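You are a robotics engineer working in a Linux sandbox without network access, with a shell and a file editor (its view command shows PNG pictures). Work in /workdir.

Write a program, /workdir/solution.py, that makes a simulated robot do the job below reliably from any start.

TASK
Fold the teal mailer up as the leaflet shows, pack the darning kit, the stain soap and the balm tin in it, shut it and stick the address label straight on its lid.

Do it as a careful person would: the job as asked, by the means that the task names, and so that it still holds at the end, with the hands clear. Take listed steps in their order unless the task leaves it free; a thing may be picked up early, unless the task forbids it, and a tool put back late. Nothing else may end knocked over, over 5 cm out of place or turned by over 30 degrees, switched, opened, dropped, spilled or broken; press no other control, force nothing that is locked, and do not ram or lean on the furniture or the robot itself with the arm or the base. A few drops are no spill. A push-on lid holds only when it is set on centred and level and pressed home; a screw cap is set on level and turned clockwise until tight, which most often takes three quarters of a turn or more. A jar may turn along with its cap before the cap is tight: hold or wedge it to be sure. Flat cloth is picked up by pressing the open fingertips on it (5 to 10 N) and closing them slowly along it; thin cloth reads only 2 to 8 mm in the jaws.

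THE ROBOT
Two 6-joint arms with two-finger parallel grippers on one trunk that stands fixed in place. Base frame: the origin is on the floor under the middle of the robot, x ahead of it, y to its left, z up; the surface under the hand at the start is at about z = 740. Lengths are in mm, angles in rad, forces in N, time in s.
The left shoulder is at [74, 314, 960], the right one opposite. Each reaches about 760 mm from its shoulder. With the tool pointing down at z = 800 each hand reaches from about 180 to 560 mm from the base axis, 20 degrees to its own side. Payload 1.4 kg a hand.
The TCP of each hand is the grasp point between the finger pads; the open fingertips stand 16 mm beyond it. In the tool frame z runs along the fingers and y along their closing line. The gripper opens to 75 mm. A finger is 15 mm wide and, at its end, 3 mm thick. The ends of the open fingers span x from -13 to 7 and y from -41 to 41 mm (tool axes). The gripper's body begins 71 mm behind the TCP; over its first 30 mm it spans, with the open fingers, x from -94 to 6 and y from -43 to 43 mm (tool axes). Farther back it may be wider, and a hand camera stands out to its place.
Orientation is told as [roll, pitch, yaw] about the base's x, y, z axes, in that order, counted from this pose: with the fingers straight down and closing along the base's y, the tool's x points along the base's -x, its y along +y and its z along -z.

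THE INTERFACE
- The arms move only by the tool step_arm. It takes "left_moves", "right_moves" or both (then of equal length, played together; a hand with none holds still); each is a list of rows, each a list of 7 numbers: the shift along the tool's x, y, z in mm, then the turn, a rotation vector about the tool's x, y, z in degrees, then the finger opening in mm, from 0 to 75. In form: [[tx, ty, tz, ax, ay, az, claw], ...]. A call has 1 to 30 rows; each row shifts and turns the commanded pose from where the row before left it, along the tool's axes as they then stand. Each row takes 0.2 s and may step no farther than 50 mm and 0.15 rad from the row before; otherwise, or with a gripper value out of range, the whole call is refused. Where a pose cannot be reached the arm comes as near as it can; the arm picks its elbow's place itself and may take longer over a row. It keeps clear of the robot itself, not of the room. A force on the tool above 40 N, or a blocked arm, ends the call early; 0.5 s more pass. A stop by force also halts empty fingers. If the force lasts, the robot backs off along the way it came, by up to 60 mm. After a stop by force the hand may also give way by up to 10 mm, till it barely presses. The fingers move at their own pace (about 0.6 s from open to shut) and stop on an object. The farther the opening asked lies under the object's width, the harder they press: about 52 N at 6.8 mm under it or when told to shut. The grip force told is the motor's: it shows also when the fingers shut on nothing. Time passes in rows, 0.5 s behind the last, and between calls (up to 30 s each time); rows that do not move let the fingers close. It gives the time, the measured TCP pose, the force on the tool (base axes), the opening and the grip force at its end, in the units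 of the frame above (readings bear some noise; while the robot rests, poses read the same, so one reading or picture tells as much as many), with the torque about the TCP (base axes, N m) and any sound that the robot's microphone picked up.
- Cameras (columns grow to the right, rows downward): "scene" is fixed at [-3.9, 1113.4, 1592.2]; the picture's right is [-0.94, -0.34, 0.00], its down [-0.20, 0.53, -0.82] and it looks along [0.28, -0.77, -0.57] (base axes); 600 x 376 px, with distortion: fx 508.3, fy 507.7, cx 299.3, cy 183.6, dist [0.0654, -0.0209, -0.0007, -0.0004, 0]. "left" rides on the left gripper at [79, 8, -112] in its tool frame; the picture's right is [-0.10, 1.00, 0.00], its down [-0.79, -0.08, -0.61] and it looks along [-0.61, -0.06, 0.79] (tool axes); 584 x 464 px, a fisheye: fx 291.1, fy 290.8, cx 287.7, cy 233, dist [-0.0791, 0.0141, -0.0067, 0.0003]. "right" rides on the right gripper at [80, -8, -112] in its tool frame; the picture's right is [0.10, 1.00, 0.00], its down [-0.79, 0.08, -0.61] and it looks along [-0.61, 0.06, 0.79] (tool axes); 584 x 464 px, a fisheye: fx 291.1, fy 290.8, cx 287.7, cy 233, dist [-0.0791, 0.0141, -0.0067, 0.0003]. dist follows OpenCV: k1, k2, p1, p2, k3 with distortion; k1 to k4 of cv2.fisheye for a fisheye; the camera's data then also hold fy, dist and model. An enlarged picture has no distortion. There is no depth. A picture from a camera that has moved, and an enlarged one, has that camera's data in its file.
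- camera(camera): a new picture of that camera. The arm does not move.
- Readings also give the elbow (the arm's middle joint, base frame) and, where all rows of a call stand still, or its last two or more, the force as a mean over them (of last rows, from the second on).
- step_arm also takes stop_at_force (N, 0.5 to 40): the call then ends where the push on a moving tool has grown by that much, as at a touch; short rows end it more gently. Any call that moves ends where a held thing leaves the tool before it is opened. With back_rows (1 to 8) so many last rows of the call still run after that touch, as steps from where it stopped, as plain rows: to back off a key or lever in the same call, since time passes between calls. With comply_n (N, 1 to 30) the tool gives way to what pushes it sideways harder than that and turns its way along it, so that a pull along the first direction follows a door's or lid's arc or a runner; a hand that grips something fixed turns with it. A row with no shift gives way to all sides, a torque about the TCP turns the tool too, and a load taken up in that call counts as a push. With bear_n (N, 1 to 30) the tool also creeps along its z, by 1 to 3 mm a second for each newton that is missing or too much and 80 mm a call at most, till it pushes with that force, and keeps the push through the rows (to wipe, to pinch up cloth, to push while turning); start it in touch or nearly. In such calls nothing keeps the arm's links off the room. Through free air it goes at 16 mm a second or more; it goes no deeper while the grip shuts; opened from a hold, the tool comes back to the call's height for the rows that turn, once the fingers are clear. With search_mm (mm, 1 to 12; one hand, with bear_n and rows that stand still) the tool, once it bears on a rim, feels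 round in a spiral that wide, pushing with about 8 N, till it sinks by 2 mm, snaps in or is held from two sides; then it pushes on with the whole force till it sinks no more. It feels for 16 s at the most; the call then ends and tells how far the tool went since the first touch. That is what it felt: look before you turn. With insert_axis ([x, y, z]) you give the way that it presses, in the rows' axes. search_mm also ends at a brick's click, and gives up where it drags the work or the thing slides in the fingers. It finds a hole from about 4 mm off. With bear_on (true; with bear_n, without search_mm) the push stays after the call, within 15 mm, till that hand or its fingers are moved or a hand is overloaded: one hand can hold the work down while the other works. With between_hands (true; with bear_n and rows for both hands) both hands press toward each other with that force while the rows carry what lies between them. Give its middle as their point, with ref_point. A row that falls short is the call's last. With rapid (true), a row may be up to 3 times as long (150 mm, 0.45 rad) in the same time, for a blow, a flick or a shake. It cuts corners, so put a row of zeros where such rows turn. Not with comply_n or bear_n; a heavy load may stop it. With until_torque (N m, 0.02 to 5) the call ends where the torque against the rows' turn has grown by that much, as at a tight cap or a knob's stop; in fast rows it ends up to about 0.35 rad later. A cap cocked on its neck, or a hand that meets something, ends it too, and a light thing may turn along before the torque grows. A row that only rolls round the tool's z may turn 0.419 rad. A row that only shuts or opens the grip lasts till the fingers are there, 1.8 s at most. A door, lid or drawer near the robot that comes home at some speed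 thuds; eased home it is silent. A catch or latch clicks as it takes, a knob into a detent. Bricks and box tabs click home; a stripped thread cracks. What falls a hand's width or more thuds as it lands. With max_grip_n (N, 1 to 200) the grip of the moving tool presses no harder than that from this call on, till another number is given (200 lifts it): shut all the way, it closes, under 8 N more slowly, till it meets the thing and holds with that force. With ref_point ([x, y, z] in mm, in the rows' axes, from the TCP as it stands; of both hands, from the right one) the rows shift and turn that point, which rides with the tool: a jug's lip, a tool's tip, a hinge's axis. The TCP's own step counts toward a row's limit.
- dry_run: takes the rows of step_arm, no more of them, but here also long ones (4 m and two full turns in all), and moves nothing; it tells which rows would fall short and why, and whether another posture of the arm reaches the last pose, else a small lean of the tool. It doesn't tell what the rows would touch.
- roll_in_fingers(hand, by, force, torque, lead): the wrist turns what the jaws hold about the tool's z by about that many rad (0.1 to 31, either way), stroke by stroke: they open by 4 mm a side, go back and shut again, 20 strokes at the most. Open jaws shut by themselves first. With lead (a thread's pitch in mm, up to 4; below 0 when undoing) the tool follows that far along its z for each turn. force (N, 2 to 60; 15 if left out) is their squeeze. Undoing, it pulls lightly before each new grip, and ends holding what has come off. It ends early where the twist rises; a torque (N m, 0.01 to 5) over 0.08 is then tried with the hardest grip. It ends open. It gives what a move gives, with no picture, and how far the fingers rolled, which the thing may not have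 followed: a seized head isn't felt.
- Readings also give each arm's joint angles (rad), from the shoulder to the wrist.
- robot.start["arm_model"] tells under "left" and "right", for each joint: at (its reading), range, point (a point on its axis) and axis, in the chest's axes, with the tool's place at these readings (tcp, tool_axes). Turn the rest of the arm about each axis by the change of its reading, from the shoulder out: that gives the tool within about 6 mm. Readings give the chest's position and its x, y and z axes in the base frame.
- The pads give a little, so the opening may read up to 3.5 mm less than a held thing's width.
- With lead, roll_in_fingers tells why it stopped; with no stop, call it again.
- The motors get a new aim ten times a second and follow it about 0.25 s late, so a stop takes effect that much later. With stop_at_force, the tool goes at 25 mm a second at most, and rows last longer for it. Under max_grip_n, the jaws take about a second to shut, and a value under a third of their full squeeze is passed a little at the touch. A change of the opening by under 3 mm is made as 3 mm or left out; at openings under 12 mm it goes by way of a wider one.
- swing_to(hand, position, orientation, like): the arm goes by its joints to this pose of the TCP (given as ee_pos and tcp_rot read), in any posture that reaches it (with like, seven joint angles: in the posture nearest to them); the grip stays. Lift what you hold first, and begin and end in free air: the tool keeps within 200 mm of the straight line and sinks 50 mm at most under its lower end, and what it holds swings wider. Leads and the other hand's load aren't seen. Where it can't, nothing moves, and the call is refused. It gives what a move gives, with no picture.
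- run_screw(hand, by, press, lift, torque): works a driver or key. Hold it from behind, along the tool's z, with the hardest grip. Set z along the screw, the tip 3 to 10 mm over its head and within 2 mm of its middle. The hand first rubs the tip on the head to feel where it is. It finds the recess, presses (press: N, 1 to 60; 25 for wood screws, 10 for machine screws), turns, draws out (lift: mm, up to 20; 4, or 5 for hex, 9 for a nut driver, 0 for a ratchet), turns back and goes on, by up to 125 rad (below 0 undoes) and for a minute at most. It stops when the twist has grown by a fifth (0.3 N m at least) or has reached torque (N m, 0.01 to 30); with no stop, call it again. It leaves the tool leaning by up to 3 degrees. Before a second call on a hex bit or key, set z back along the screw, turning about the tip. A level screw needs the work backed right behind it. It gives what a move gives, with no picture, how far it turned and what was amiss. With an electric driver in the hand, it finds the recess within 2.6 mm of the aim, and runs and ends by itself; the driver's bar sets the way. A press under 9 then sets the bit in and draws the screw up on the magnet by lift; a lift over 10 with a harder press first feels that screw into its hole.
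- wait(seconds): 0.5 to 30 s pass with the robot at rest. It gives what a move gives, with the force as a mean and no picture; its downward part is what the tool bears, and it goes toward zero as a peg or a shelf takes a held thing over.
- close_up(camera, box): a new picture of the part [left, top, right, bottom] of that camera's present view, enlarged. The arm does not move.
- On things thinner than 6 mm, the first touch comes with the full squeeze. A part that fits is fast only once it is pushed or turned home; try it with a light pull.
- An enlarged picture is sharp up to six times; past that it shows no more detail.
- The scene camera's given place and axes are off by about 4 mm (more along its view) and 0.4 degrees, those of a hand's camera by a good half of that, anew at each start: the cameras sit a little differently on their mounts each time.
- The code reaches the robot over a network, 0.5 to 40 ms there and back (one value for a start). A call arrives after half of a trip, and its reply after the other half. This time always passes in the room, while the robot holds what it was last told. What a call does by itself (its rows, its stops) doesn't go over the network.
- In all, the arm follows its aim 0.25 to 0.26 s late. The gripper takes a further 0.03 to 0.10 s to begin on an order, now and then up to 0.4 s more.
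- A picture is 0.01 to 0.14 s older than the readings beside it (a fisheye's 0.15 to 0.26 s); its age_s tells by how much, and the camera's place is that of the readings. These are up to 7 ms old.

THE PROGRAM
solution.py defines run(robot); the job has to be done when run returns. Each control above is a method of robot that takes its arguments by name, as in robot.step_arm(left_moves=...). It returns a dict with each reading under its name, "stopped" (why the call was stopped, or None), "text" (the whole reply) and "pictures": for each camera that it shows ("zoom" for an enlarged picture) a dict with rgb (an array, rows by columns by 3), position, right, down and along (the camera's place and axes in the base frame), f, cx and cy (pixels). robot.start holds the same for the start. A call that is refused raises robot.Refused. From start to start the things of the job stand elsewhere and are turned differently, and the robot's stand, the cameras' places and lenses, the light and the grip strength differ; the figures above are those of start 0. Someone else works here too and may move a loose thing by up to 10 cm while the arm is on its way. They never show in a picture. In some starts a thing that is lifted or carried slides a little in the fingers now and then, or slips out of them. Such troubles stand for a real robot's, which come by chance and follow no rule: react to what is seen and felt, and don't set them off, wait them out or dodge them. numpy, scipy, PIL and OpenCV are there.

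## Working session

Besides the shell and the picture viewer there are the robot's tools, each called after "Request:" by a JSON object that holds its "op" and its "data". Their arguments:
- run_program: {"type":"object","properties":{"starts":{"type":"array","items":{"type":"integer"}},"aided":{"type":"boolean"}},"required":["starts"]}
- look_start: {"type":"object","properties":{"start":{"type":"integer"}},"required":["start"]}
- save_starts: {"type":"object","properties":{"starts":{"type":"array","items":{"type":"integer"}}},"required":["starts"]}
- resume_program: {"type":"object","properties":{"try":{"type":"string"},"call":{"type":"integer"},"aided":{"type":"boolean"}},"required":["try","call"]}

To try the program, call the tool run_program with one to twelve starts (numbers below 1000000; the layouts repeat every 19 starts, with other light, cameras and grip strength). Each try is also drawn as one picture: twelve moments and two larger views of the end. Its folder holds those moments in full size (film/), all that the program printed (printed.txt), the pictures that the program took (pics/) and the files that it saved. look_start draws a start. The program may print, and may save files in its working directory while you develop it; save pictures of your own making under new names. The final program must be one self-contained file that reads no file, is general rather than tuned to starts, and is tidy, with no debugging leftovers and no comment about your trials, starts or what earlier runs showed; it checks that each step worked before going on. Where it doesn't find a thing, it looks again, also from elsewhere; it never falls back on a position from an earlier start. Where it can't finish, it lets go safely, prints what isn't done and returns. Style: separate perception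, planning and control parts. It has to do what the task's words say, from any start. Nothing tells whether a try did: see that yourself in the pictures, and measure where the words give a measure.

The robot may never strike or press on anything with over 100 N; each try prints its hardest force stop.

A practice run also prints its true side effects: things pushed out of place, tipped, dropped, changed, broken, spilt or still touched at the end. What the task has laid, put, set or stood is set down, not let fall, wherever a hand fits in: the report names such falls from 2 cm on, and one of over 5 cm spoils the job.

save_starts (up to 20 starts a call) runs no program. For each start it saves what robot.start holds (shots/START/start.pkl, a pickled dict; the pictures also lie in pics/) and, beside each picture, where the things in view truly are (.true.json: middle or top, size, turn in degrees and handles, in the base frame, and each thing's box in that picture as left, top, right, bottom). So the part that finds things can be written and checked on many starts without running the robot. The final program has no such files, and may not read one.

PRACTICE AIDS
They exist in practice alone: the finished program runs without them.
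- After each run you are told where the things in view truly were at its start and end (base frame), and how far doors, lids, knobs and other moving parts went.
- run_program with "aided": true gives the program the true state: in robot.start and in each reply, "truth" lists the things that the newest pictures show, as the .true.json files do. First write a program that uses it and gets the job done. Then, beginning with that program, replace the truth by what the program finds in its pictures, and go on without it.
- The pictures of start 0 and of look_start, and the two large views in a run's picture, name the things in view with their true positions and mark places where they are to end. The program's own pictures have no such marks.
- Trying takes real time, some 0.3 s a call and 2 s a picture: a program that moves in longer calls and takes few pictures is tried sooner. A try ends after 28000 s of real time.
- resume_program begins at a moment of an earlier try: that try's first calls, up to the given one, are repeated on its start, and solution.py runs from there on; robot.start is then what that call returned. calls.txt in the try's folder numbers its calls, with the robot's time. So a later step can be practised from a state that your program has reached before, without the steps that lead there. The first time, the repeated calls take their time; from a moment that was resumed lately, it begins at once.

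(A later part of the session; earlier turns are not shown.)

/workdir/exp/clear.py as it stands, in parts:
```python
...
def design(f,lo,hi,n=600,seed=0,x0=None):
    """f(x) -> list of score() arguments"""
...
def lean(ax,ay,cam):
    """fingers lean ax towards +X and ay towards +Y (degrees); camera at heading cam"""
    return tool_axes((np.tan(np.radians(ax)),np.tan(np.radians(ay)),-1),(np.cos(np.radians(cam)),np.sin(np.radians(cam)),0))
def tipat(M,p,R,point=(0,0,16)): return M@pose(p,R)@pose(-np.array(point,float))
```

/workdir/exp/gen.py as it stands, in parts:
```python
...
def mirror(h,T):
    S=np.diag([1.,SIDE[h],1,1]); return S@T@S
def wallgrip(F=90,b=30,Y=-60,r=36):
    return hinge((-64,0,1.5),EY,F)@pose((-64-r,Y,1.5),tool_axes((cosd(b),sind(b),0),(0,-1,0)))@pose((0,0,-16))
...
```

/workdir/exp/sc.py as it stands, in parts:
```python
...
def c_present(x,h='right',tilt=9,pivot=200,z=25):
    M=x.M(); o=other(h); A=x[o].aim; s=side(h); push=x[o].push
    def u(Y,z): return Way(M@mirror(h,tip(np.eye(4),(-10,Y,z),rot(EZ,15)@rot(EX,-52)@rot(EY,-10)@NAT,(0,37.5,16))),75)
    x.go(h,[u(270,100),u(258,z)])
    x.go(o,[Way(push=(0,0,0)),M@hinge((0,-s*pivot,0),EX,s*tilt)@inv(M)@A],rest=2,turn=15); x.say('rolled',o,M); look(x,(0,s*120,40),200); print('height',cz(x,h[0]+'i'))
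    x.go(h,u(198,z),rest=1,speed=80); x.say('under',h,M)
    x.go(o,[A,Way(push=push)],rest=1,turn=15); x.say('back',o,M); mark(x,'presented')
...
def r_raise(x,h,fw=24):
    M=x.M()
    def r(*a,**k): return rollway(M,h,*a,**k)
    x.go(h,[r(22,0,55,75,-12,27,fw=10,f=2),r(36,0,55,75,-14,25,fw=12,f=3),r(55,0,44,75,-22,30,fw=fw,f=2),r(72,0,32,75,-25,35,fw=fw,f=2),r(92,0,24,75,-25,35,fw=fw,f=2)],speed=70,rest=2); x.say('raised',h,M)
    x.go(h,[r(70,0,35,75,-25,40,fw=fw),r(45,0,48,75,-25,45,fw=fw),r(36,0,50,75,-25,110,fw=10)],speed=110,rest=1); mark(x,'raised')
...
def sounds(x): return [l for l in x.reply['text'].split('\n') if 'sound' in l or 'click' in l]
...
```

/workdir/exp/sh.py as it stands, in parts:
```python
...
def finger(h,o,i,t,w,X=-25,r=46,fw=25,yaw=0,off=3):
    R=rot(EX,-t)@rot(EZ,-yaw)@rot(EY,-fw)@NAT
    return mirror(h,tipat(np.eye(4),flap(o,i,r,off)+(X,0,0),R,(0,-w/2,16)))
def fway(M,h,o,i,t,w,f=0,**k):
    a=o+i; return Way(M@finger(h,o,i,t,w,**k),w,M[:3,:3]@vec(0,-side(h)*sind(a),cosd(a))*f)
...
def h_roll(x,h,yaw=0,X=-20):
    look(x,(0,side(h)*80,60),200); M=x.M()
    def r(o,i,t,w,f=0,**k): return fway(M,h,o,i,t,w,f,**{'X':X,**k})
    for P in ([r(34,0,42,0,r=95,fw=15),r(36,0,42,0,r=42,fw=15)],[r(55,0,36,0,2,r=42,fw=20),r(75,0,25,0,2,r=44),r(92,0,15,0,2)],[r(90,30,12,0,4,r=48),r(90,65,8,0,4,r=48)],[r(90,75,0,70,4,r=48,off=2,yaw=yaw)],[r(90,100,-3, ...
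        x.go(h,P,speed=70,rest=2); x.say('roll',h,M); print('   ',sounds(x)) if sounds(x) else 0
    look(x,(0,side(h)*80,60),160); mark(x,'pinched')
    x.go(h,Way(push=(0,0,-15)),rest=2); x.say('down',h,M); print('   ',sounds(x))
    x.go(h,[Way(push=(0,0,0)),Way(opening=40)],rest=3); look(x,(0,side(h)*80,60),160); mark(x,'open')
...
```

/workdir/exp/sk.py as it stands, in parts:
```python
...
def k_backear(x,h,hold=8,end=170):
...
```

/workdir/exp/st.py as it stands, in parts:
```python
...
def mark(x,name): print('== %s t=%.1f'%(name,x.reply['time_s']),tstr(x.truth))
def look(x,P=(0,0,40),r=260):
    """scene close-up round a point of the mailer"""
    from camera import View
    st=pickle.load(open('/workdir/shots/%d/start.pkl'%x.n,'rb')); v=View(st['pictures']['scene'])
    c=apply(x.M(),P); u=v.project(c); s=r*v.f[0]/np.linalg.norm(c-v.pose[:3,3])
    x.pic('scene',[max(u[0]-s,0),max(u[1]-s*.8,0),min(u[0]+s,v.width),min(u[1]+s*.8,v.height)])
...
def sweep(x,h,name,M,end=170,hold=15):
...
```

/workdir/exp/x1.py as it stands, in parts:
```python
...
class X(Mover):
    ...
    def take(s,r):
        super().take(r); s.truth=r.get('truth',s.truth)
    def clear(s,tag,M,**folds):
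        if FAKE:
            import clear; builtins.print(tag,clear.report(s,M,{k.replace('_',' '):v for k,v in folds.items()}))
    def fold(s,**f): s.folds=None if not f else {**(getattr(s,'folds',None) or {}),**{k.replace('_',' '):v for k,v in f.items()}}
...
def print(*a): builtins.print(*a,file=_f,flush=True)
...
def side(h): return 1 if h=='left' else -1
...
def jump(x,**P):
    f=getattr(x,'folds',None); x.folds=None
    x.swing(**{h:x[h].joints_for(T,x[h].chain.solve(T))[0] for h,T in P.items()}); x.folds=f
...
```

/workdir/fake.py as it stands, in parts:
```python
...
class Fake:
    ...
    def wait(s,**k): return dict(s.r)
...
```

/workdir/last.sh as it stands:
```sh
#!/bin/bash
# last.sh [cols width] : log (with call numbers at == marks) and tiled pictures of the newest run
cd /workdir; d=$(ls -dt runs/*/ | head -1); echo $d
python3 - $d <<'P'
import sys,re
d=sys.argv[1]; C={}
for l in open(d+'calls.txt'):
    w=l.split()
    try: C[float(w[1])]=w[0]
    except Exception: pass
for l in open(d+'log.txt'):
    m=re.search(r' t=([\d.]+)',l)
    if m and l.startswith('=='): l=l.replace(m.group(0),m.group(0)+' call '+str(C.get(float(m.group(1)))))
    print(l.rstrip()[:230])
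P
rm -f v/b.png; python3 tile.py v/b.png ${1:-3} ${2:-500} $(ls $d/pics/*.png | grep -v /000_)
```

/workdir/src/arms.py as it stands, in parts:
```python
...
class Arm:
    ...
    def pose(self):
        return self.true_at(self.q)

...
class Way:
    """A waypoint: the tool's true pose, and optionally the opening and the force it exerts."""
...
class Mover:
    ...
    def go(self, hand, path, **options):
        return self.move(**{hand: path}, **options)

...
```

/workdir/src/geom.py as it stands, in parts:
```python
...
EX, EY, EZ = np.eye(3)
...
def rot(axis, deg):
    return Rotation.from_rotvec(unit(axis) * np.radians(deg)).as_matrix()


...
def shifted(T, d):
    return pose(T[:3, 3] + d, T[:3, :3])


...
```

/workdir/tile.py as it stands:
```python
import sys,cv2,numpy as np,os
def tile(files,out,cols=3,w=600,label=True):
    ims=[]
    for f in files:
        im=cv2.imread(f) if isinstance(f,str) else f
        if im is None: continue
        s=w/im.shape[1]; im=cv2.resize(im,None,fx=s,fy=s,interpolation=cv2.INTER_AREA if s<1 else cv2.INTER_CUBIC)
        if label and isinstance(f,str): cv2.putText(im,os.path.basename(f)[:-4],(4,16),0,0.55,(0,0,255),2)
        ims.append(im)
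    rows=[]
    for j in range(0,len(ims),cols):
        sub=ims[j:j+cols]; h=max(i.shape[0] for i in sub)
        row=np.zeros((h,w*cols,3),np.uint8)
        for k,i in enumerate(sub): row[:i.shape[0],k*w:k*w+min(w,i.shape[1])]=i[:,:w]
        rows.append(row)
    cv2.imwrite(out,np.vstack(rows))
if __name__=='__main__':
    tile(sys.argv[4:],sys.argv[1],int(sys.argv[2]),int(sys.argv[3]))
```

```bash
cd /workdir && ./last.sh 3 450
```

```text
runs/061_start9/
rolled tip [-70.3 -72.3  46.9] err [ 4.6  0.2 -1.8] F [1.2 1.3 0.5] w2.2 | [404.0, 5.0, 771.0] -6 t10 B=85.5 F=86.8 lbe=73.1 rfe=1.1 ri=3.2 ro=2.2 rt=4.8
height 66.5
under tip [ -4.8 176.2  61.7] err [-0.8  0.5 -1. ] F [ 2.1  0.2 -0.8] w74.5 | [404.0, 5.0, 770.0] -6 t10 B=85.5 F=86.9 lbe=73.1 lfe=85.6 rfe=1.1 ro=2.2 rt=4.8
back tip [-72.1 -66.   28.1] err [ 2.9 -1.2 -3.3] F [-0.5  0.6 11.5] w2.2 | [404.0, 10.0, 742.0] -6 t0 F=88 lbe=73.1 lfe=85.6 li=6.7 lo=17.1 lt=7.6 lw=12 rfe=1.1 ro=0.7 rt=1.2
== presented t=160.5 call 67 [404.0, 10.0, 742.0] -6 t0 F=88 lbe=73.1 lfe=85.6 li=6.7 lo=17.1 lt=7.6 lw=12 rfe=1.1 ro=0.7 rt=1.2
raised tip [-30.9  65.3 127.3] err [ 0.2 -2.8  1.6] F [-1.2  1.7 -1. ] w74.6 | [404.0, 10.0, 742.0] -6 t0 F=88 lbe=89 lfe=89.3 li=5.2 lo=87.3 lt=6 lw=12 rfe=1.1 ro=0.7 rt=1.2
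== raised t=167.2 call 70 [404.0, 10.0, 742.0] -6 t0 B=81.7 F=88 li=1.4 lt=1.3 lw=12 rbe=-35.1 rfe=1.1 ri=1.3 ro=0.7 rt=1.2
roll tip [-19.6 200.   68.5] err [ 0.4 -0.3  1.8] F [1.  1.  0.4] w0.0 | [404.0, 10.0, 742.0] -6 t0 F=88 lbe=76.6 lfe=89.3 li=1.4 lo=40.3 lt=1.3 lw=12 rfe=1.1 ro=0.7 rt=1.2
roll tip [-20.5  97.  124.5] err [-0.5 -5.8  1.8] F [-2.6  1.3 -0.2] w0.0 | [404.0, 10.0, 742.0] -6 t0 F=88 lbe=89.6 lfe=89.6 li=3.8 lo=90 lt=4.6 lw=12 rfe=1.1 ro=0.7 rt=1.2
roll tip [-21.1  55.9  97.9] err [-1.1 -1.6 -1.9] F [-2.2  2.6  2. ] w0.0 | [404.0, 10.0, 741.0] -6 t0 F=88 L=-0.7 lbe=90.7 lfe=90 li=14.7 lo=90.4 lt=48.6 lw=12 rfe=1.1 ro=0.7
roll tip [-22.   78.1  88.3] err [-1.9 -9.6 -2.5] F [ 0.3 -0.4  1.5] w70.0 | [404.0, 10.0, 741.0] -6 t0 F=88 lbe=89.4 lfe=90 li=12.6 lo=89.1 lt=65.2 lw=12 rfe=1.1 ro=0.7 rt=1.2
roll tip [-22.7  82.   69. ] err [-2.6 -0.7 -0.8] F [-0.7 -0.   3.2] w67.0 | [404.0, 10.0, 741.0] -6 t0 F=88 lbe=88.7 lfe=90 li=22 lo=85.2 lt=80.2 lw=12 rfe=1.1 ro=0.7 rt=1.2
roll tip [-21.4  88.2  46.3] err [-1.3  4.1  2.3] F [ 0.2 -1.   3. ] w50.4 | [404.0, 10.0, 741.0] -6 t0 F=88 lbe=89.2 lfe=90 li=50.8 lo=88 lt=81.5 lw=12 rfe=1.1 ro=0.7 rt=1.2
roll tip [-18.8  92.6  34.5] err [1.1 2.8 5.8] F [-0.2 -1.1  3.2] w29.8 | [404.0, 10.0, 741.0] -6 t0 F=88 lbe=89.7 lfe=90.1 li=63.6 lo=88.9 lt=91.5 lw=12 rfe=1.1 ro=0.7 rt=1.2
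roll tip [-18.3  95.9  34.8] err [ 1.6 -4.4 13.3] F [-2.7  1.4  9.3] w14.9 | [404.0, 9.0, 741.0] -6 t0 F=87.9 lbe=90 lfe=90.6 li=95.5 lo=90.4 lt=74.7 lw=12 rfe=1.1 ro=0.7 rt=1.2
roll tip [-18.4  98.4  34.7] err [ 1.5 -2.  13.2] F [-3.2  1.5  8.3] w8.6 | [405.0, 9.0, 741.0] -6 t0 F=87.6 lbe=89.6 lfe=89.6 li=108.1 lo=89.9 lt=72 lw=12 rfe=1.1 ro=0.6 rt=1.2
== pinched t=183.8 call 80 [405.0, 9.0, 741.0] -6 t0 F=87.6 lbe=89.6 lfe=89.6 li=108.1 lo=89.9 lt=72 lw=12 rfe=1.1 ro=0.6 rt=1.2
down tip [-19.6  99.8  33.8] err [ 0.4 -0.7 12.3] F [-3.9  1.4 23.2] w8.6 | [405.0, 9.0, 741.0] -6 t0 F=87.6 lbe=89.6 lfe=89.6 li=107.7 lo=89.9 lt=72.4 lw=12 rfe=1.1 ro=0.6 rt=1.2
    []
== open t=188.4 call 82 [405.0, 9.0, 741.0] -6 t0 F=87.7 lbe=89.6 lfe=89.6 li=106.2 lo=89.8 lt=72.9 lw=12 rfe=1.1 ro=0.6 rt=1.2
```

View /workdir/v/b.png

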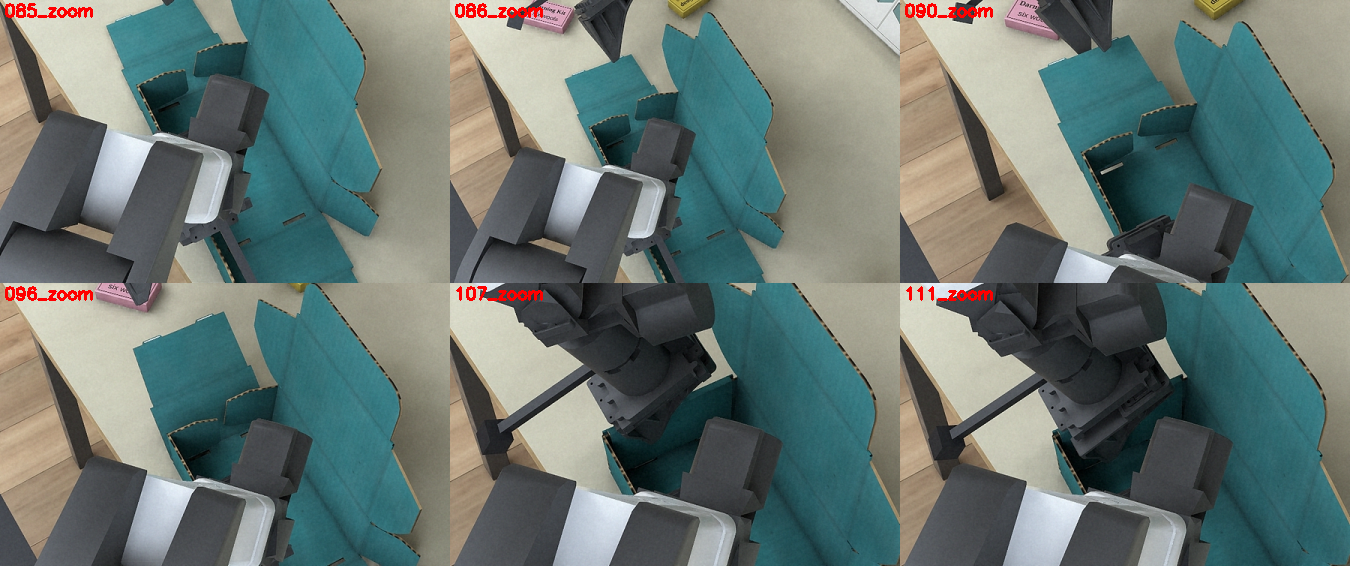

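```bash
cd /workdir; cat >> exp/sk.py <<'E'
def k_home(x,h,X=-5):
    M=x.M()
    def p(z,Y=98): return M@mirror(h,tipat(np.eye(4),(X,Y,z),rot(EY,-25)@NAT))
    x.go(h,[Way(p(95),40),Way(opening=0),p(78)],rest=1); x.say('over',h,M)
    for f in (3,6,10,15,20):
        x.go(h,Way(p(70),push=(0,0,-f)),speed=40,rest=2); x.say('press %d'%f,h,M); print('   ',sounds(x))
    print(x.reply['text'][-400:]); print(list(x.reply))
    x.go(h,[Way(push=(0,0,0)),p(110),p(130,180)],rest=2); look(x,(0,side(h)*80,50),120); mark(x,'home')
E
cat > solution.py <<'E'
import sys; sys.path.insert(0,'/workdir/exp')
from sk import *
def run(robot):
    x=X(robot); h='left'
    if FAKE:
        x.goal=G=pose((405,9,740),rot(EZ,-6)); jump(x,right=G@wallgrip(90,r=30,Y=-66),left=G@finger(h,90,180,0,12,X=-20))
    x.pic('scene',[200,150,400,330]); k_home(x,h)
E
python3 fake.py
```

```text
ok 10 calls 14 s
```

Request:
{"op": "resume_program", "data": {"try": "061_start9", "call": 82, "aided": true}}

```text
start 9: the program ran to its end; ended at 200 s after 9 calls; force stops 0; side effects: care parcel front is still touched; picture: runs/062_start9/film.png
truly, at the start (base frame, mm): teal mailer middle [436.0, 37.0, 741.0], turned -104.0 degrees; darning kit middle [434.0, 381.0, 748.0], turned -53.0 degrees; teal mailer inside top [440.0, 36.0, 743.0], turned -104.0 degrees; stain soap middle [655.0, 276.0, 748.0], turned -172.0 degrees; balm tin middle [629.0, 367.0, 748.0], turned 85.0 degrees; address label middle [432.0, -355.0, 815.0], turned -90.0 degrees; teal mailer left front ear middle [373.0, 185.0, 741.0], turned to -0.0 degrees (shut 90.0, open 0.0); label feeder middle [470.0, -354.0, 777.0], turned -90.0 degrees; teal mailer left wall top middle [478.0, 207.0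, 741.0], turned to 0.0 degrees (shut 90.0, open 0.0); teal mailer left inner wall middle [486.0, 243.0, 741.0], turned to 0.0 degrees (shut 90.0, open 0.0); teal mailer left outer wall middle [469.0, 171.0, 741.0], turned to 0.0 degrees (shut 90.0, open 0.0); teal mailer front wall middle [341.0, 60.0, 741.0], turned to 0.0 degrees (shut 90.0, open 0.0); teal mailer right inner wall middle [385.0, -168.0, 741.0], turned to 0.0 degrees (shut 90.0, open 0.0); teal mailer left back ear middle [560.0, 139.0, 741.0], turned to 0.0 degrees (shut 90.0, open 0.0); teal mailer right wall top middle [394.0, -133.0, 741.0], turned to 0.0 degrees (shut 90.0, open 0.0); teal mailer right front ear middle [311.0, -65.0, 741.0], turned to -0.0 degrees (shut 90.0, open 0.0)
truly, at the end (base frame, mm): teal mailer middle [405.0, 9.0, 742.0], turned -96.0 degrees; darning kit middle [434.0, 381.0, 748.0], turned -53.0 degrees; teal mailer inside top [409.0, 9.0, 743.0], turned -96.0 degrees; stain soap middle [655.0, 276.0, 748.0], turned -172.0 degrees; balm tin middle [629.0, 367.0, 748.0], turned 85.0 degrees; address label middle [432.0, -355.0, 815.0], turned -90.0 degrees; teal mailer right front ear middle [327.0, -112.0, 774.0], turned to 1.1 degrees (shut 90.0, open 0.0); teal mailer front wall middle [340.0, 16.0, 775.0], turned to 87.9 degrees (shut 90.0, open 0.0); teal mailer left lid wing middle [480.0, 119.0, 873.0], turned to 12.0 degrees (shut 90.0, open 0.0); teal mailer right outer wall middle [391.0, -128.0, 742.0], turned to 0.6 degrees (shut 90.0, open 0.0); teal mailer left wall top middle [415.0, 109.0, 809.0], turned to 93.0 degrees (shut 90.0, open 0.0); teal mailer right wall top middle [387.0, -165.0, 742.0], turned to 1.2 degrees (shut 90.0, open 0.0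); teal mailer left outer wall middle [415.0, 112.0, 776.0], turned to 89.6 degrees (shut 90.0, open 0.0); teal mailer left inner wall middle [414.0, 105.0, 776.0], turned to 86.4 degrees (shut 90.0, open 0.0); teal mailer left front ear middle [379.0, 113.0, 775.0], turned to 89.6 degrees (shut 90.0, open 0.0); teal mailer left back ear middle [451.0, 105.0, 775.0], turned to 89.6 degrees (shut 90.0, open 0.0)
truly, parts that move: teal mailer left front ear turns from 90 (shut) to 0 (open) degrees: -0 at the start, -0 to 90.6 on the way, 89.6 at the end; teal mailer left wall top turns from 90 (shut) to 0 (open) degrees: 0 at the start, 0 to 94.1 on the way, 93 at the end; teal mailer left inner wall turns from 90 (shut) to 0 (open) degrees: 0 at the start, 0 to 108.1 on the way, 86.4 at the end; teal mailer left outer wall turns from 90 (shut) to 0 (open) degrees: 0 at the start, 0 to 90.4 on the way, 89.6 at the end; teal mailer front wall turns from 90 (shut) to 0 (open) degrees: 0 at the start, 0 to 88 on the way, 87.9 at the end; teal mailer right inner wall turns from 90 (shut) to 0 (open) degrees: 0 at the start, 0 to 3.2 on the way, 1.3 at the end; teal mailer left back ear turns from 90 (shut) to 0 (open) degrees: 0 at the start, 0 to 90.7 on the way, 89.6 at the end; teal mailer right wall top turns from 90 (shut) to 0 (open) degrees: 0 at the start, 0 to 4.8 on the way, 1.2 at the end
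```

```bash
cd /workdir && ./last.sh 2 600
```

```text
runs/062_start9/
over tip [-2.4 96.9 79.5] err [ 2.5 -1.1  1.5] F [-1.5  0.5  1. ] w0.0 | [405.0, 9.0, 741.0] -6 t0 F=87.8 lbe=89.6 lfe=89.6 li=106.1 lo=89.8 lt=73 lw=12 rfe=1.1 ro=0.6 rt=1.2
press 3 tip [-4.8 97.9 73.7] err [ 0.2 -0.1  3.7] F [-0.5 -0.4  7.7] w0.0 | [405.0, 9.0, 741.0] -6 t0 F=87.8 lbe=89.6 lfe=89.6 li=98.2 lo=89.7 lt=81.2 lw=12 rfe=1.1 ro=0.6 rt=1.2
    ['heard: click, click']
press 6 tip [-5.2 98.2 73.6] err [-0.1  0.2  3.6] F [ 0.3 -0.7  9.1] w0.0 | [405.0, 9.0, 741.0] -6 t0 F=87.8 lbe=89.6 lfe=89.6 li=98.2 lo=89.7 lt=81.2 lw=12 rfe=1.1 ro=0.6 rt=1.2
    []
press 10 tip [-5.7 98.  73.4] err [-0.6  0.   3.4] F [-0.9  0.3 11.5] w0.0 | [405.0, 9.0, 741.0] -6 t0 F=87.8 lbe=89.6 lfe=89.6 li=98.1 lo=89.9 lt=81.2 lw=12 rfe=1.1 ro=0.6 rt=1.2
    []
press 15 tip [-6.1 97.5 72.5] err [-1.1 -0.4  2.5] F [-2.   1.1 16.8] w0.0 | [405.0, 9.0, 741.0] -6 t0 F=87.8 lbe=90 lfe=90 li=93.3 lo=90.3 lt=86 lw=12 rfe=1.1 ro=0.6 rt=1.2
    []
press 20 tip [-7.2 97.3 71.5] err [-2.1 -0.7  1.5] F [-0.6  0.5 21.2] w0.0 | [405.0, 9.0, 741.0] -6 t0 F=87.8 lbe=90 lfe=90 li=86.3 lo=90.4 lt=94.1 lw=12 rfe=1.1 ro=0.6 rt=1.2
    []
.7]
right_mean force: [0.32, 0.1, 10.39]
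right_moment: [0.03, -0.05, 0.02]
right_gripper_width: 2.2
right_grasp_force: 51.6
right_joint angles: [0.641, 0.431, 0.0, 2.178, 0.173, 1.197, -0.801]
right_elbow: [165.0, -222.1, 1199.9]
left joints allow a turn about the tool's z of: [2.618, -1.571]
chest position: [-0.3, -0.1, 959.9]
chest axes: [[1.0, 0.0, 0.0004], [0.0, 1.0, 0.0], [-0.0004, 0.0, 1.0]]
['stopped', 'text', 'time_s', 'left_ee_pos', 'left_tcp_rot', 'left_wrist_force', 'left_mean force', 'left_moment', 'left_gripper_width', 'left_grasp_force', 'left_joint angles', 'left_elbow', 'right_ee_pos', 'right_tcp_rot', 'righ
== home t=200.2 call 91 [405.0, 9.0, 742.0] -6 t0 F=87.9 lbe=89.6 lfe=89.6 li=86.4 lo=89.6 lt=93 lw=12 rfe=1.1 ro=0.6 rt=1.2
```

View /workdir/v/b.png

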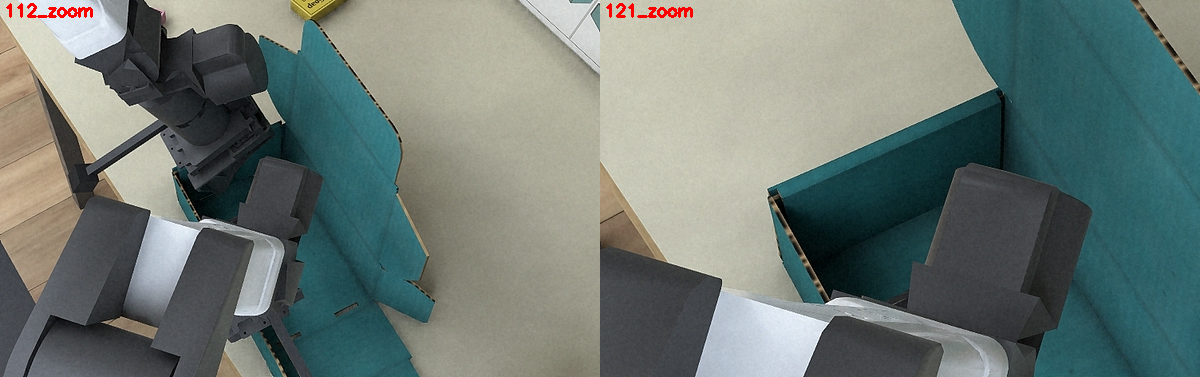

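```bash
cd /workdir; cat > t.py <<'E'
import sys; sys.path.insert(0,'/workdir/exp')
import os; os.makedirs('/tmp/fake',exist_ok=True); os.chdir('/tmp/fake')
from sk import *
from clear import *
import clear; clear.print=builtins.print
# back ear sweep: tool attitude at each stage, left side, R on the front wall
G=pose((410,9,740),rot(EZ,-6))
for a in (-35,0,45,90,125,150):
    def f(v):
        l,yaw,pitch=v
        T=ear(1,a,rot(EZ,yaw)@rot(EX,-l)@rot(EY,-pitch)@NAT,44,14,7)
        F={'back':92,'front':88,'left back ear':a-4,'left front ear':90}
        return [(G,F,{'left':(G@T,0),'right':(G@wallgrip(90,r=30,Y=-66),0)},(('right','front'),))]
    builtins.print(a,end=' '); design(f,[-10,-60,-15],[60,90,45],n=300)
E
python3 t.py
```

```text
-35 [55.46, 62.38, -14.84] [(12, 'right/right front ear')]
0 [55.46, 62.38, -14.84] [(12, 'right/right front ear')]
45 [52.32, -25.93, 22.39] [(12, 'right/right front ear')]
90 [55.46, 62.38, -14.84] [(12, 'right/right front ear')]
125 [58.48, 28.48, 4.18] [(12, 'right/right front ear')]
150 [60.0, 22.53, 13.31] [(12, 'right/right front ear')]
```

```bash
cd /workdir && cat >> exp/sk.py <<'E'
def dgrip(h,X=-15,z=35,fw=25,out=0): return mirror(h,tipat(np.eye(4),(X,99.5,z),rot(EY,-fw)@NAT))@pose((0,0,-out))
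def k_swap(x,G=pose((400,62,740),rot(EZ,8))):
    M=x.M(); x.fold(back=90,front=88,left_outer=90,left_top=90,left_inner=90,left_front_ear=90,left_back_ear=90,right_back_ear=-35)
    x.go('left',[Way(M@dgrip('left',z=100),40),M@dgrip('left')],rest=1); x.go('left',Way(opening=0),rest=2); x.say('pinch','left',M)
    A=x['right'].aim; x.go('right',[Way(push=(0,0,0)),Way(opening=40),A@pose((0,0,-80)),shifted(A@pose((0,0,-80)),(20,-90,30))],rest=1); x.say('free','left',M)
    x.goal=G; x.fold(); x.go('left',[Way(G@dgrip('left'),push=(0,0,-2)),Way(push=(0,0,-14))],speed=60,turn=20,rest=2); x.say('hold','left',G); look(x,(0,0,40),200); mark(x,'swapped')
E
cat > solution.py <<'E'
import sys; sys.path.insert(0,'/workdir/exp')
from sk import *
def run(robot):
    x=X(robot); h='right'
    if FAKE:
        x.goal=G=pose((405,9,740),rot(EZ,-6)); jump(x,right=G@wallgrip(90,r=30,Y=-66),left=G@tipat(np.eye(4),(-5,180,130),rot(EY,-25)@NAT))
    x.pic('scene',[200,150,400,330]); k_swap(x)
    M=x.M(); to(x,right=M@mirror(h,ear(-1,-45,lean(10,-40,160),rho=90,z=100)))
    x.fold(back=92,front=88,right_back_ear=-35); sweep(x,h,'front',M,165,8)
    k_backear(x,h)
    x.fold(back=88,front=88,right_front_ear=88,right_back_ear=75)
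    c_present(x,h,12,104.5,33); x.fold(); r_raise(x,h); h_roll(x,h); k_home(x,h)
E
python3 fake.py
```

```text
[('k_swap', 55)] {'left finger/left front ear': -2.0, 'left finger/left outer': -5.0, 'left finger/left top': -4.0, 'left finger/left inner': -5.0}
[('k_swap', 56)] {'left finger/left front ear': -2.0, 'left finger/left outer': -5.0, 'left finger/left top': -4.0, 'left finger/left inner': -5.0}
[('sweep', 144)] {'right finger/right front ear': 1.0}
ok 49 calls 85 s
```

Request:
{"op": "resume_program", "data": {"try": "062_start9", "call": 91, "aided": true}}

```text
start 9: the program ran to its end; ended at 304 s after 50 calls; force stops 0; side effects: care parcel left side is still touched; care parcel left inner is still touched; picture: runs/063_start9/film.png
truly, at the start (base frame, mm): teal mailer middle [436.0, 37.0, 741.0], turned -104.0 degrees; darning kit middle [434.0, 381.0, 748.0], turned -53.0 degrees; teal mailer inside top [440.0, 36.0, 743.0], turned -104.0 degrees; stain soap middle [655.0, 276.0, 748.0], turned -172.0 degrees; balm tin middle [629.0, 367.0, 748.0], turned 85.0 degrees; address label middle [432.0, -355.0, 815.0], turned -90.0 degrees; teal mailer left front ear middle [373.0, 185.0, 741.0], turned to -0.0 degrees (shut 90.0, open 0.0); label feeder middle [470.0, -354.0, 777.0], turned -90.0 degrees; teal mailer left wall top middle [478.0, 207.0, 741.0], turned to 0.0 degrees (shut 90.0, open 0.0); teal mailer left inner wall middle [486.0, 243.0, 741.0], turned to 0.0 degrees (shut 90.0, open 0.0); teal mailer left outer wall middle [469.0, 171.0, 741.0], turned to 0.0 degrees (shut 90.0, open 0.0); teal mailer front wall middle [341.0, 60.0, 741.0], turned to 0.0 degrees (shut 90.0, open 0.0); teal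 mailer right inner wall middle [385.0, -168.0, 741.0], turned to 0.0 degrees (shut 90.0, open 0.0); teal mailer left back ear middle [560.0, 139.0, 741.0], turned to 0.0 degrees (shut 90.0, open 0.0); teal mailer right wall top middle [394.0, -133.0, 741.0], turned to 0.0 degrees (shut 90.0, open 0.0); teal mailer right front ear middle [311.0, -65.0, 741.0], turned to -0.0 degrees (shut 90.0, open 0.0)
truly, at the end (base frame, mm): teal mailer middle [402.0, 60.0, 742.0], turned -81.0 degrees; darning kit middle [434.0, 381.0, 748.0], turned -53.0 degrees; teal mailer inside top [406.0, 60.0, 743.0], turned -81.0 degrees; stain soap middle [655.0, 276.0, 748.0], turned -172.0 degrees; balm tin middle [629.0, 367.0, 748.0], turned 85.0 degrees; address label middle [432.0, -355.0, 815.0], turned -90.0 degrees; teal mailer left front ear middle [351.0, 153.0, 775.0], turned to 89.6 degrees (shut 90.0, open 0.0); teal mailer left outer wall middle [386.0, 162.0, 776.0], turned to 89.6 degrees (shut 90.0, open 0.0); teal mailer left inner wall middle [387.0, 156.0, 776.0], turned to 86.3 degrees (shut 90.0, open 0.0); teal mailer left wall top middle [387.0, 159.0, 809.0], turned to 94.1 degrees (shut 90.0, open 0.0); teal mailer left back ear middle [423.0, 164.0, 775.0], turned to 89.6 degrees (shut 90.0, open 0.0); teal mailer right wall top middle [424.0, -84.0, 797.0], turned to 54.4 degrees (shut 90.0, open 0.0); teal mailer right inner wall middle [419.0, -53.0, 813.0], turned to 53.5 degrees (shut 90.0, open 0.0); teal mailer right lid wing middle [488.0, -46.0, 873.0], turned to -1.5 degrees (shut 90.0, open 0.0); teal mailer front wall middle [337.0, 50.0, 775.0], turned to 87.7 degrees (shut 90.0, open 0.0); teal mailer left lid wing middle [447.0, 185.0,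 873.0], turned to 12.0 degrees (shut 90.0, open 0.0)
truly, parts that move: teal mailer left front ear turns from 90 (shut) to 0 (open) degrees: -0 at the start, -0 to 90 on the way, 89.6 at the end; teal mailer left wall top turns from 90 (shut) to 0 (open) degrees: 0 at the start, 0 to 94.1 on the way, 94.1 at the end; teal mailer left inner wall turns from 90 (shut) to 0 (open) degrees: 0 at the start, 0 to 106.2 on the way, 86.3 at the end; teal mailer left outer wall turns from 90 (shut) to 0 (open) degrees: 0 at the start, 0 to 90.4 on the way, 89.6 at the end; teal mailer front wall turns from 90 (shut) to 0 (open) degrees: 0 at the start, 0 to 87.9 on the way, 87.7 at the end; teal mailer right inner wall turns from 90 (shut) to 0 (open) degrees: 0 at the start, 0 to 96.9 on the way, 53.5 at the end; teal mailer left back ear turns from 90 (shut) to 0 (open) degrees: 0 at the start, 0 to 90 on the way, 89.6 at the end; teal mailer right wall top turns from 90 (shut) to 0 (open) degrees: 0 at the start, 0 to 99.2 on the way, 54.4 at the end
```

```bash
cd /workdir && ./last.sh 4 350 | sed 's/ l[a-z]*=[-0-9.]*//g'
```

```text
runs/063_start9/
pinch tip [-13.6  99.3  35.3] err [ 1.4 -0.2  0.4] F [-0.4  0.3  0.7] w8.6 | [405.0, 9.0, 742.0] -6 t0 F=87.9 rfe=1.1 ro=0.6 rt=1.2
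free tip [-13.5  99.2  35.3] err [ 1.5 -0.3  0.4] F [-1.4  1.4  0.5] w8.6 | [405.0, 9.0, 742.0] -6 t0 B=88.1 F=87.9 rfe=1.1
hold tip [-12.7  93.1  35.2] err [ 2.2 -6.1  0.2] F [ 2.3 -1.3 14.5] w8.6 | [401.0, 53.0, 743.0] 7 t1 B=88.1 F=87.9 L=-0.6 rfe=1.1
== swapped t=210.2 call 97 [401.0, 53.0, 743.0] 7 t1 B=88.1 F=87.9 L=-0.6 rfe=1.1
front ear tip [-37.4 -65.4  12.7] err [ 8.5 -4.1 -1.3] F [ 3.  -1.  -0.9] w0.0 | [401.0, 53.0, 743.0] 8 t1 F=87.8 rfe=152.9 ro=0.5 rt=1.2
== front ear t=230.5 call 103 [401.0, 53.0, 743.0] 7 t1 F=87.8 rfe=90.8 ri=1.2 ro=0.5 rt=1.2
behind tip [ 137.  -132.9   21.7] err [1.8 2.  9.5] F [ 1.   0.2 -0.2] w0.0 | [401.0, 53.0, 743.0] 7 t1 B=88.1 F=87.8 rbe=-35.1
back ear tip [  78.5 -145.5   12.5] err [ 6.2 -2.4  0.5] F [ 3.3 -0.8 -0.9] w0.0 | [401.0, 54.0, 743.0] 7 t1 F=87.8 rbe=1.4 ri=1.2 ro=0.5 rt=1.2
back ear tip [  64.3 -144.3   11.3] err [ 4.3 -1.8 -0.7] F [ 2.5 -1.2 -1.3] w0.0 | [401.0, 54.0, 743.0] 7 t1 F=87.8 rbe=14.9 ri=1.2 ro=0.5 rt=1.2
back ear tip [  51.  -139.5   11.7] err [ 5.1 -1.  -0.3] F [ 3.4 -0.6 -1.3] w0.0 | [401.0, 54.0, 743.0] 7 t1 rbe=30.3 rfe=90.8 ri=1.2 ro=0.5 rt=1.2
back ear tip [  26.5 -106.9   11.3] err [ 4.7 -7.  -2.7] F [ 1.5 -2.3 -1.2] w0.0 | [401.0, 54.0, 744.0] 7 t2 rbe=82.9 rfe=90.8 ri=1.2 ro=0.3 rt=1.1
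back ear tip [ 44.2 -63.8  11.8] err [-5.4 -3.8 -2.1] F [-2.7 -2.5  0.3] w0.0 | [407.0, 60.0, 743.0] 11 t1 B=88.7 rbe=135.4 rfe=111.1 ro=-1.9 rt=1.1
== back ear t=254.9 call 112 [405.0, 60.0, 742.0] 10 t0 F=87.7 rbe=80.7 ri=1.2 ro=-1.5 rt=1.1
rolled tip [-13.  107.7  35.7] err [ 2.9 -2.5  1. ] F [ 1.3 -1.2  0.7] w8.6 | [401.0, 63.0, 762.0] 8 t11 F=87.7 ri=1.2 ro=-0.3 rt=1.1
height 62.5
under tip [  -3.4 -173.4   62.4] err [ 0.6  2.2 -0.2] F [ 1.6 -1.6 -0.4] w75.0 | [401.0, 63.0, 762.0] 8 t11 rbe=80.6 rfe=80.4 ri=1.2 ro=-0.3 rt=1.1
back tip [-15.4 101.2  35.2] err [ 0.7 -1.5  0.2] F [-3.5  2.  15.3] w8.6 | [401.0, 59.0, 745.0] 9 t2 rbe=80.6 rfe=80.4 ri=6.6 ro=14.7 rt=7.4
== presented t=263.6 call 117 [401.0, 59.0, 745.0] 9 t2 rbe=80.6 rfe=80.4 ri=6.6 ro=14.7 rt=7.4
raised tip [-32.2 -62.6 129.2] err [-1.1  5.4  3.4] F [-3.1 -2.4 -0.5] w75.0 | [401.0, 59.0, 745.0] 9 t2 F=87.7 rfe=89.5 ri=5 ro=88.7 rt=5.7
== raised t=270.5 call 120 [401.0, 59.0, 743.0] 9 t1 B=88.1 F=87.7 ri=1.4 rt=1.3
roll tip [ -17.1 -199.4   70.4] err [2.7 0.9 3.6] F [ 0.4 -0.5  1. ] w0.0 | [401.0, 59.0, 743.0] 9 t1 F=87.7 ri=1.4 ro=41.1 rt=1.3
roll tip [-19.1 -94.4 126.6] err [0.7 8.3 3.8] F [-2.6 -2.1 -0.9] w0.0 | [401.0, 59.0, 744.0] 8 t1 rfe=89.9 ri=4.5 ro=90.3 rt=5.3 rw=-1.5
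roll tip [-20.5 -55.4  98.9] err [-0.7  2.2 -1. ] F [-1.9 -3.1  1.2] w0.0 | [401.0, 59.0, 743.0] 8 t1 F=87.7 rfe=90 ri=13.7 ro=90.4 rt=49.2
roll tip [-21.9 -76.8  89.4] err [-1.9 10.9 -1.4] F [-0.2 -0.5  1.6] w70.0 | [401.0, 59.0, 742.0] 8 t0 rbe=89.5 rfe=90 ri=11.5 ro=89.4 rt=64.6
roll tip [-24.  -84.7  65.8] err [-3.9 -1.8 -4. ] F [-0.5 -0.6  1.6] w67.0 | [401.0, 59.0, 742.0] 8 t0 rbe=89 rfe=90 ri=13 ro=83.6 rt=91.9
roll tip [-22.1 -89.9  44.1] err [-2.1 -5.6  0. ] F [0.1 0.2 3.4] w49.7 | [401.0, 59.0, 742.0] 8 t0 rbe=89.4 rfe=89.4 ri=35 ro=88.4 rt=96.4
roll tip [-18.2 -92.1  32.6] err [ 1.6 -2.4  3.8] F [-0.7  0.6  3.3] w31.0 | [401.0, 59.0, 742.0] 8 t0 rbe=89.8 rfe=89.8 ri=52.2 ro=90.3 rt=99.2
roll tip [-17.5 -95.7  33.1] err [ 2.3  4.7 11.5] F [-2.4 -1.3  8.2] w16.6 | [402.0, 60.0, 741.0] 9 t0 rbe=90 rfe=90.2 ri=88.3 ro=90.4 rt=79.3
roll tip [-17.5 -95.7  33.2] err [ 2.3  4.7 11.6] F [-3.  -2.9  8. ] w16.0 | [402.0, 60.0, 741.0] 9 t0 rbe=90 rfe=90.2 ri=90.3 ro=90.4 rt=78
== pinched t=287.1 call 130 [402.0, 60.0, 741.0] 9 t0 rbe=90 rfe=90.2 ri=90.4 ro=90.4 rt=78
down tip [-19.5 -97.3  31. ] err [0.5 3.1 9.5] F [-3.4 -2.7 20.6] w14.2 | [402.0, 60.0, 741.0] 9 t0 rbe=90 rfe=90.2 ri=96.9 ro=90.4 rt=74
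    []
== open t=291.6 call 133 [402.0, 60.0, 742.0] 9 t0 rbe=89.4 rfe=89.4 ri=79.6 ro=88.3 rt=75.7
over tip [ -3.8 -94.8  83.3] err [1.1 3.1 5.2] F [-4.7 -1.7  0.3] w0.0 | [402.0, 60.0, 742.0] 9 t0 rbe=85.6 rfe=88.9 ri=53.6 ro=51.3 rt=54.5
press 3 tip [ -8.5 -96.1  72. ] err [-3.4  1.9  2.1] F [0.9 0.4 4.5] w0.0 | [402.0, 60.0, 741.0] 9 t0 rbe=85.5 rfe=88.9 ri=58.9 ro=50.5 rt=59.5
    []
press 6 tip [ -8.8 -97.3  71.5] err [-3.7  0.8  1.5] F [-0.3  1.   7.4] w0.0 | [402.0, 60.0, 741.0] 9 t0 rbe=85.5 rfe=88.9 ri=58.9 ro=50.5 rt=59.5
    []
press 10 tip [ -9.  -97.4  70.7] err [-3.9  0.7  0.8] F [-1.4 -0.9  9.9] w0.0 | [402.0, 60.0, 741.0] 9 t0 rbe=85.5 rfe=88.9 ri=59 ro=50.5 rt=59.5
    []
press 15 tip [ -9.9 -97.4  69.9] err [-4.7  0.6 -0. ] F [-1.8 -0.7 14.4] w0.0 | [402.0, 60.0, 741.0] 9 t0 rbe=85.7 rfe=88.8 ri=59 ro=50.4 rt=59.4
    []
press 20 tip [-11.4 -96.9  68.9] err [-6.2  1.2 -1. ] F [-0.3 -0.2 19.8] w0.0 | [402.0, 60.0, 741.0] 9 t0 rbe=86 rfe=88.8 ri=61 ro=50.6 rt=57.6
    []
mean force: [-0.31, -0.21, 19.84]
right_moment: [0.06, -0.03, 0.02]
right_gripper_width: 0.0
right_grasp_force: 36.7
right_joint angles: [0.684, 0.557, 0.0, 1.747, 0.482, 1.754, 0.447]
right_elbow: [184.0, -199.1, 1184.0]
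right joints allow a turn about the tool's z of: [1.571, -2.618]
chest position: [-0.3, -0.2, 959.9]
chest axes: [[1.0, 0.0, 0.0004], [0.0, 1.0, 0.0001], [-0.0004, -0.0001, 1.0]]
['stopped', 'text', 'time_s', 'left_ee_pos', 'left_tcp_rot', 'left_wrist_force', 'left_mean force', 'left_moment', 'left_gripper_width', 'left_grasp_force', 'left_joint angles', 'left_elbow', 'right_ee_pos', 'right_tcp_rot', 'righ
== home t=303.7 call 141 [402.0, 60.0, 742.0] 9 t0 F=87.7 ri=53.5 rt=54.4 rw=-1.5
```

View /workdir/v/b.png

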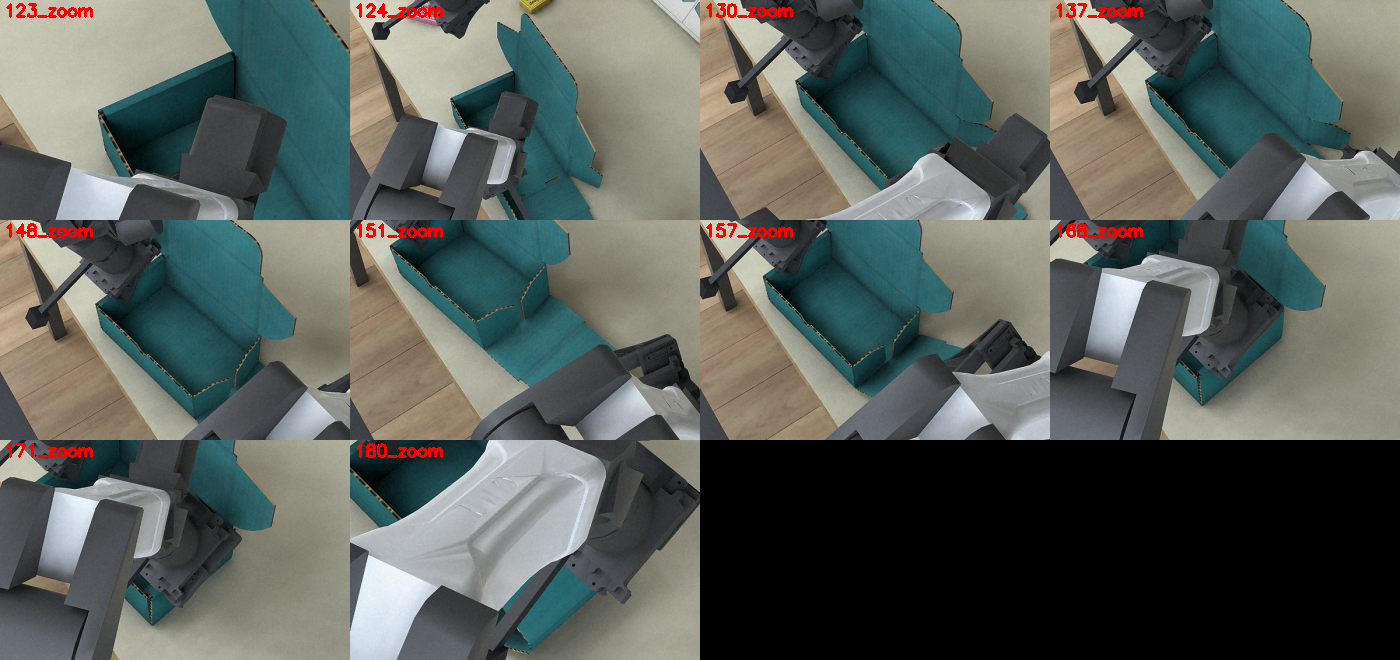

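```bash
cd /workdir; cat >> exp/sk.py <<'E'
def k_roll(x,h,X=-20,rr=57):
    look(x,(0,side(h)*80,60),200); M=x.M()
    def r(o,i,t,w,f=0,**k): return fway(M,h,o,i,t,w,f,**{'X':X,'fw':22,**k})
    for P in ([r(34,0,42,0,r=95,fw=15),r(36,0,42,0,r=45,fw=15),r(55,0,36,0,2,r=45,fw=20),r(75,0,25,0,2,r=48),r(92,0,15,0,2,r=50),r(90,30,12,0,4,r=52),r(90,65,8,0,4,r=52)],[r(90,75,0,72,4,r=53,off=2)],[r(90,100,-3,72,4,r=54,off=1),r(90,130,-3,60,3,r=rr-1,off=0)],[r(90,156,-2,38,2,r=rr,off=0)]):
        x.go(h,P,speed=70,rest=2); x.say('roll',h,M)
    G=M@dgrip(h,X,69.5-rr+4,22)
    x.go(h,Way(G,0,(0,0,0)),rest=3); x.say('pinch',h,M); print(sounds(x))
    for i in range(3):
        if x[h].width<10: break
        x.go(h,[Way(opening=x[h].width+5),Way(opening=0)],rest=3); x.say('again',h,M); print(sounds(x))
    x.take(x.robot.wait(seconds=4)); x.say('wait',h,M)
    x.go(h,Way(opening=30),rest=3); x.say('open',h,M); print(sounds(x)); mark(x,'rolled')
def k_home(x,h,X=-5):
    M=x.M()
    def p(z,Y=98): return M@mirror(h,tipat(np.eye(4),(X,Y,z),rot(EY,-25)@NAT))
    x.go(h,[p(95),Way(opening=0),p(78)],rest=1); x.say('over',h,M)
    for f in (3,10,18):
        x.go(h,Way(p(70),push=(0,0,-f)),speed=40,rest=2); x.say('press %d'%f,h,M); print('   ',sounds(x))
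    x.go(h,[Way(push=(0,0,0)),p(110),p(130,180)],rest=2); look(x,(0,0,50),200); mark(x,'home')
E
cat > solution.py <<'E'
import sys; sys.path.insert(0,'/workdir/exp')
from sk import *
def run(robot):
    x=X(robot); h='right'
    if FAKE:
        x.goal=G=pose((401,59,740),rot(EZ,9)); jump(x,left=G@dgrip('left'),right=G@finger(h,34,0,42,0,r=95,fw=15))
    x.pic('scene',[200,150,400,330]); k_roll(x,h); k_home(x,h)
E
python3 fake.py
```

```text
ok 15 calls 25 s
```

Request:
{"op": "resume_program", "data": {"try": "063_start9", "call": 120, "aided": true}}

```text
start 9: the program ran to its end; ended at 300 s after 15 calls; force stops 0; side effects: care parcel left side is still touched; care parcel left inner is still touched; picture: runs/064_start9/film.png
truly, at the start (base frame, mm): teal mailer middle [436.0, 37.0, 741.0], turned -104.0 degrees; darning kit middle [434.0, 381.0, 748.0], turned -53.0 degrees; teal mailer inside top [440.0, 36.0, 743.0], turned -104.0 degrees; stain soap middle [655.0, 276.0, 748.0], turned -172.0 degrees; balm tin middle [629.0, 367.0, 748.0], turned 85.0 degrees; address label middle [432.0, -355.0, 815.0], turned -90.0 degrees; teal mailer left front ear middle [373.0, 185.0, 741.0], turned to -0.0 degrees (shut 90.0, open 0.0); label feeder middle [470.0, -354.0, 777.0], turned -90.0 degrees; teal mailer left wall top middle [478.0, 207.0, 741.0], turned to 0.0 degrees (shut 90.0, open 0.0); teal mailer left inner wall middle [486.0, 243.0, 741.0], turned to 0.0 degrees (shut 90.0, open 0.0); teal mailer left outer wall middle [469.0, 171.0, 741.0], turned to 0.0 degrees (shut 90.0, open 0.0); teal mailer front wall middle [341.0, 60.0, 741.0], turned to 0.0 degrees (shut 90.0, open 0.0); teal mailer right inner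 wall middle [385.0, -168.0, 741.0], turned to 0.0 degrees (shut 90.0, open 0.0); teal mailer left back ear middle [560.0, 139.0, 741.0], turned to 0.0 degrees (shut 90.0, open 0.0); teal mailer right wall top middle [394.0, -133.0, 741.0], turned to 0.0 degrees (shut 90.0, open 0.0); teal mailer right front ear middle [311.0, -65.0, 741.0], turned to -0.0 degrees (shut 90.0, open 0.0)
truly, at the end (base frame, mm): teal mailer middle [402.0, 59.0, 742.0], turned -81.0 degrees; darning kit middle [434.0, 381.0, 748.0], turned -53.0 degrees; teal mailer inside top [406.0, 60.0, 743.0], turned -81.0 degrees; stain soap middle [655.0, 276.0, 748.0], turned -172.0 degrees; balm tin middle [629.0, 367.0, 748.0], turned 85.0 degrees; address label middle [432.0, -355.0, 815.0], turned -90.0 degrees; teal mailer left front ear middle [351.0, 153.0, 775.0], turned to 89.6 degrees (shut 90.0, open 0.0); teal mailer left outer wall middle [386.0, 162.0, 776.0], turned to 89.6 degrees (shut 90.0, open 0.0); teal mailer left inner wall middle [387.0, 155.0, 776.0], turned to 86.4 degrees (shut 90.0, open 0.0); teal mailer left wall top middle [387.0, 158.0, 809.0], turned to 94.0 degrees (shut 90.0, open 0.0); teal mailer left back ear middle [423.0, 164.0, 775.0], turned to 89.6 degrees (shut 90.0, open 0.0); teal mailer right inner wall middle [421.0, -71.0, 832.0], turned to 2.9 degrees (shut 90.0, open 0.0); teal mailer right wall top middle [423.0, -84.0, 798.0], turned to 58.0 degrees (shut 90.0, open 0.0); teal mailer right lid wing middle [488.0, -47.0, 873.0], turned to -1.5 degrees (shut 90.0, open 0.0); teal mailer front wall middle [337.0, 49.0, 775.0], turned to 87.7 degrees (shut 90.0, open 0.0); teal mailer left lid wing middle [447.0, 184.0, 873.0], turned to 12.0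 degrees (shut 90.0, open 0.0)
truly, parts that move: teal mailer left front ear turns from 90 (shut) to 0 (open) degrees: -0 at the start, -0 to 89.9 on the way, 89.6 at the end; teal mailer left wall top turns from 90 (shut) to 0 (open) degrees: 0 at the start, 0 to 94.1 on the way, 94 at the end; teal mailer left inner wall turns from 90 (shut) to 0 (open) degrees: 0 at the start, 0 to 87.4 on the way, 86.4 at the end; teal mailer left outer wall turns from 90 (shut) to 0 (open) degrees: 0 at the start, 0 to 90.3 on the way, 89.6 at the end; teal mailer front wall turns from 90 (shut) to 0 (open) degrees: 0 at the start, 0 to 87.9 on the way, 87.7 at the end; teal mailer right inner wall turns from 90 (shut) to 0 (open) degrees: 0 at the start, 0 to 14.9 on the way, 2.9 at the end; teal mailer left back ear turns from 90 (shut) to 0 (open) degrees: 0 at the start, 0 to 89.9 on the way, 89.6 at the end; teal mailer right wall top turns from 90 (shut) to 0 (open) degrees: 0 at the start, 0 to 99 on the way, 58 at the end
```

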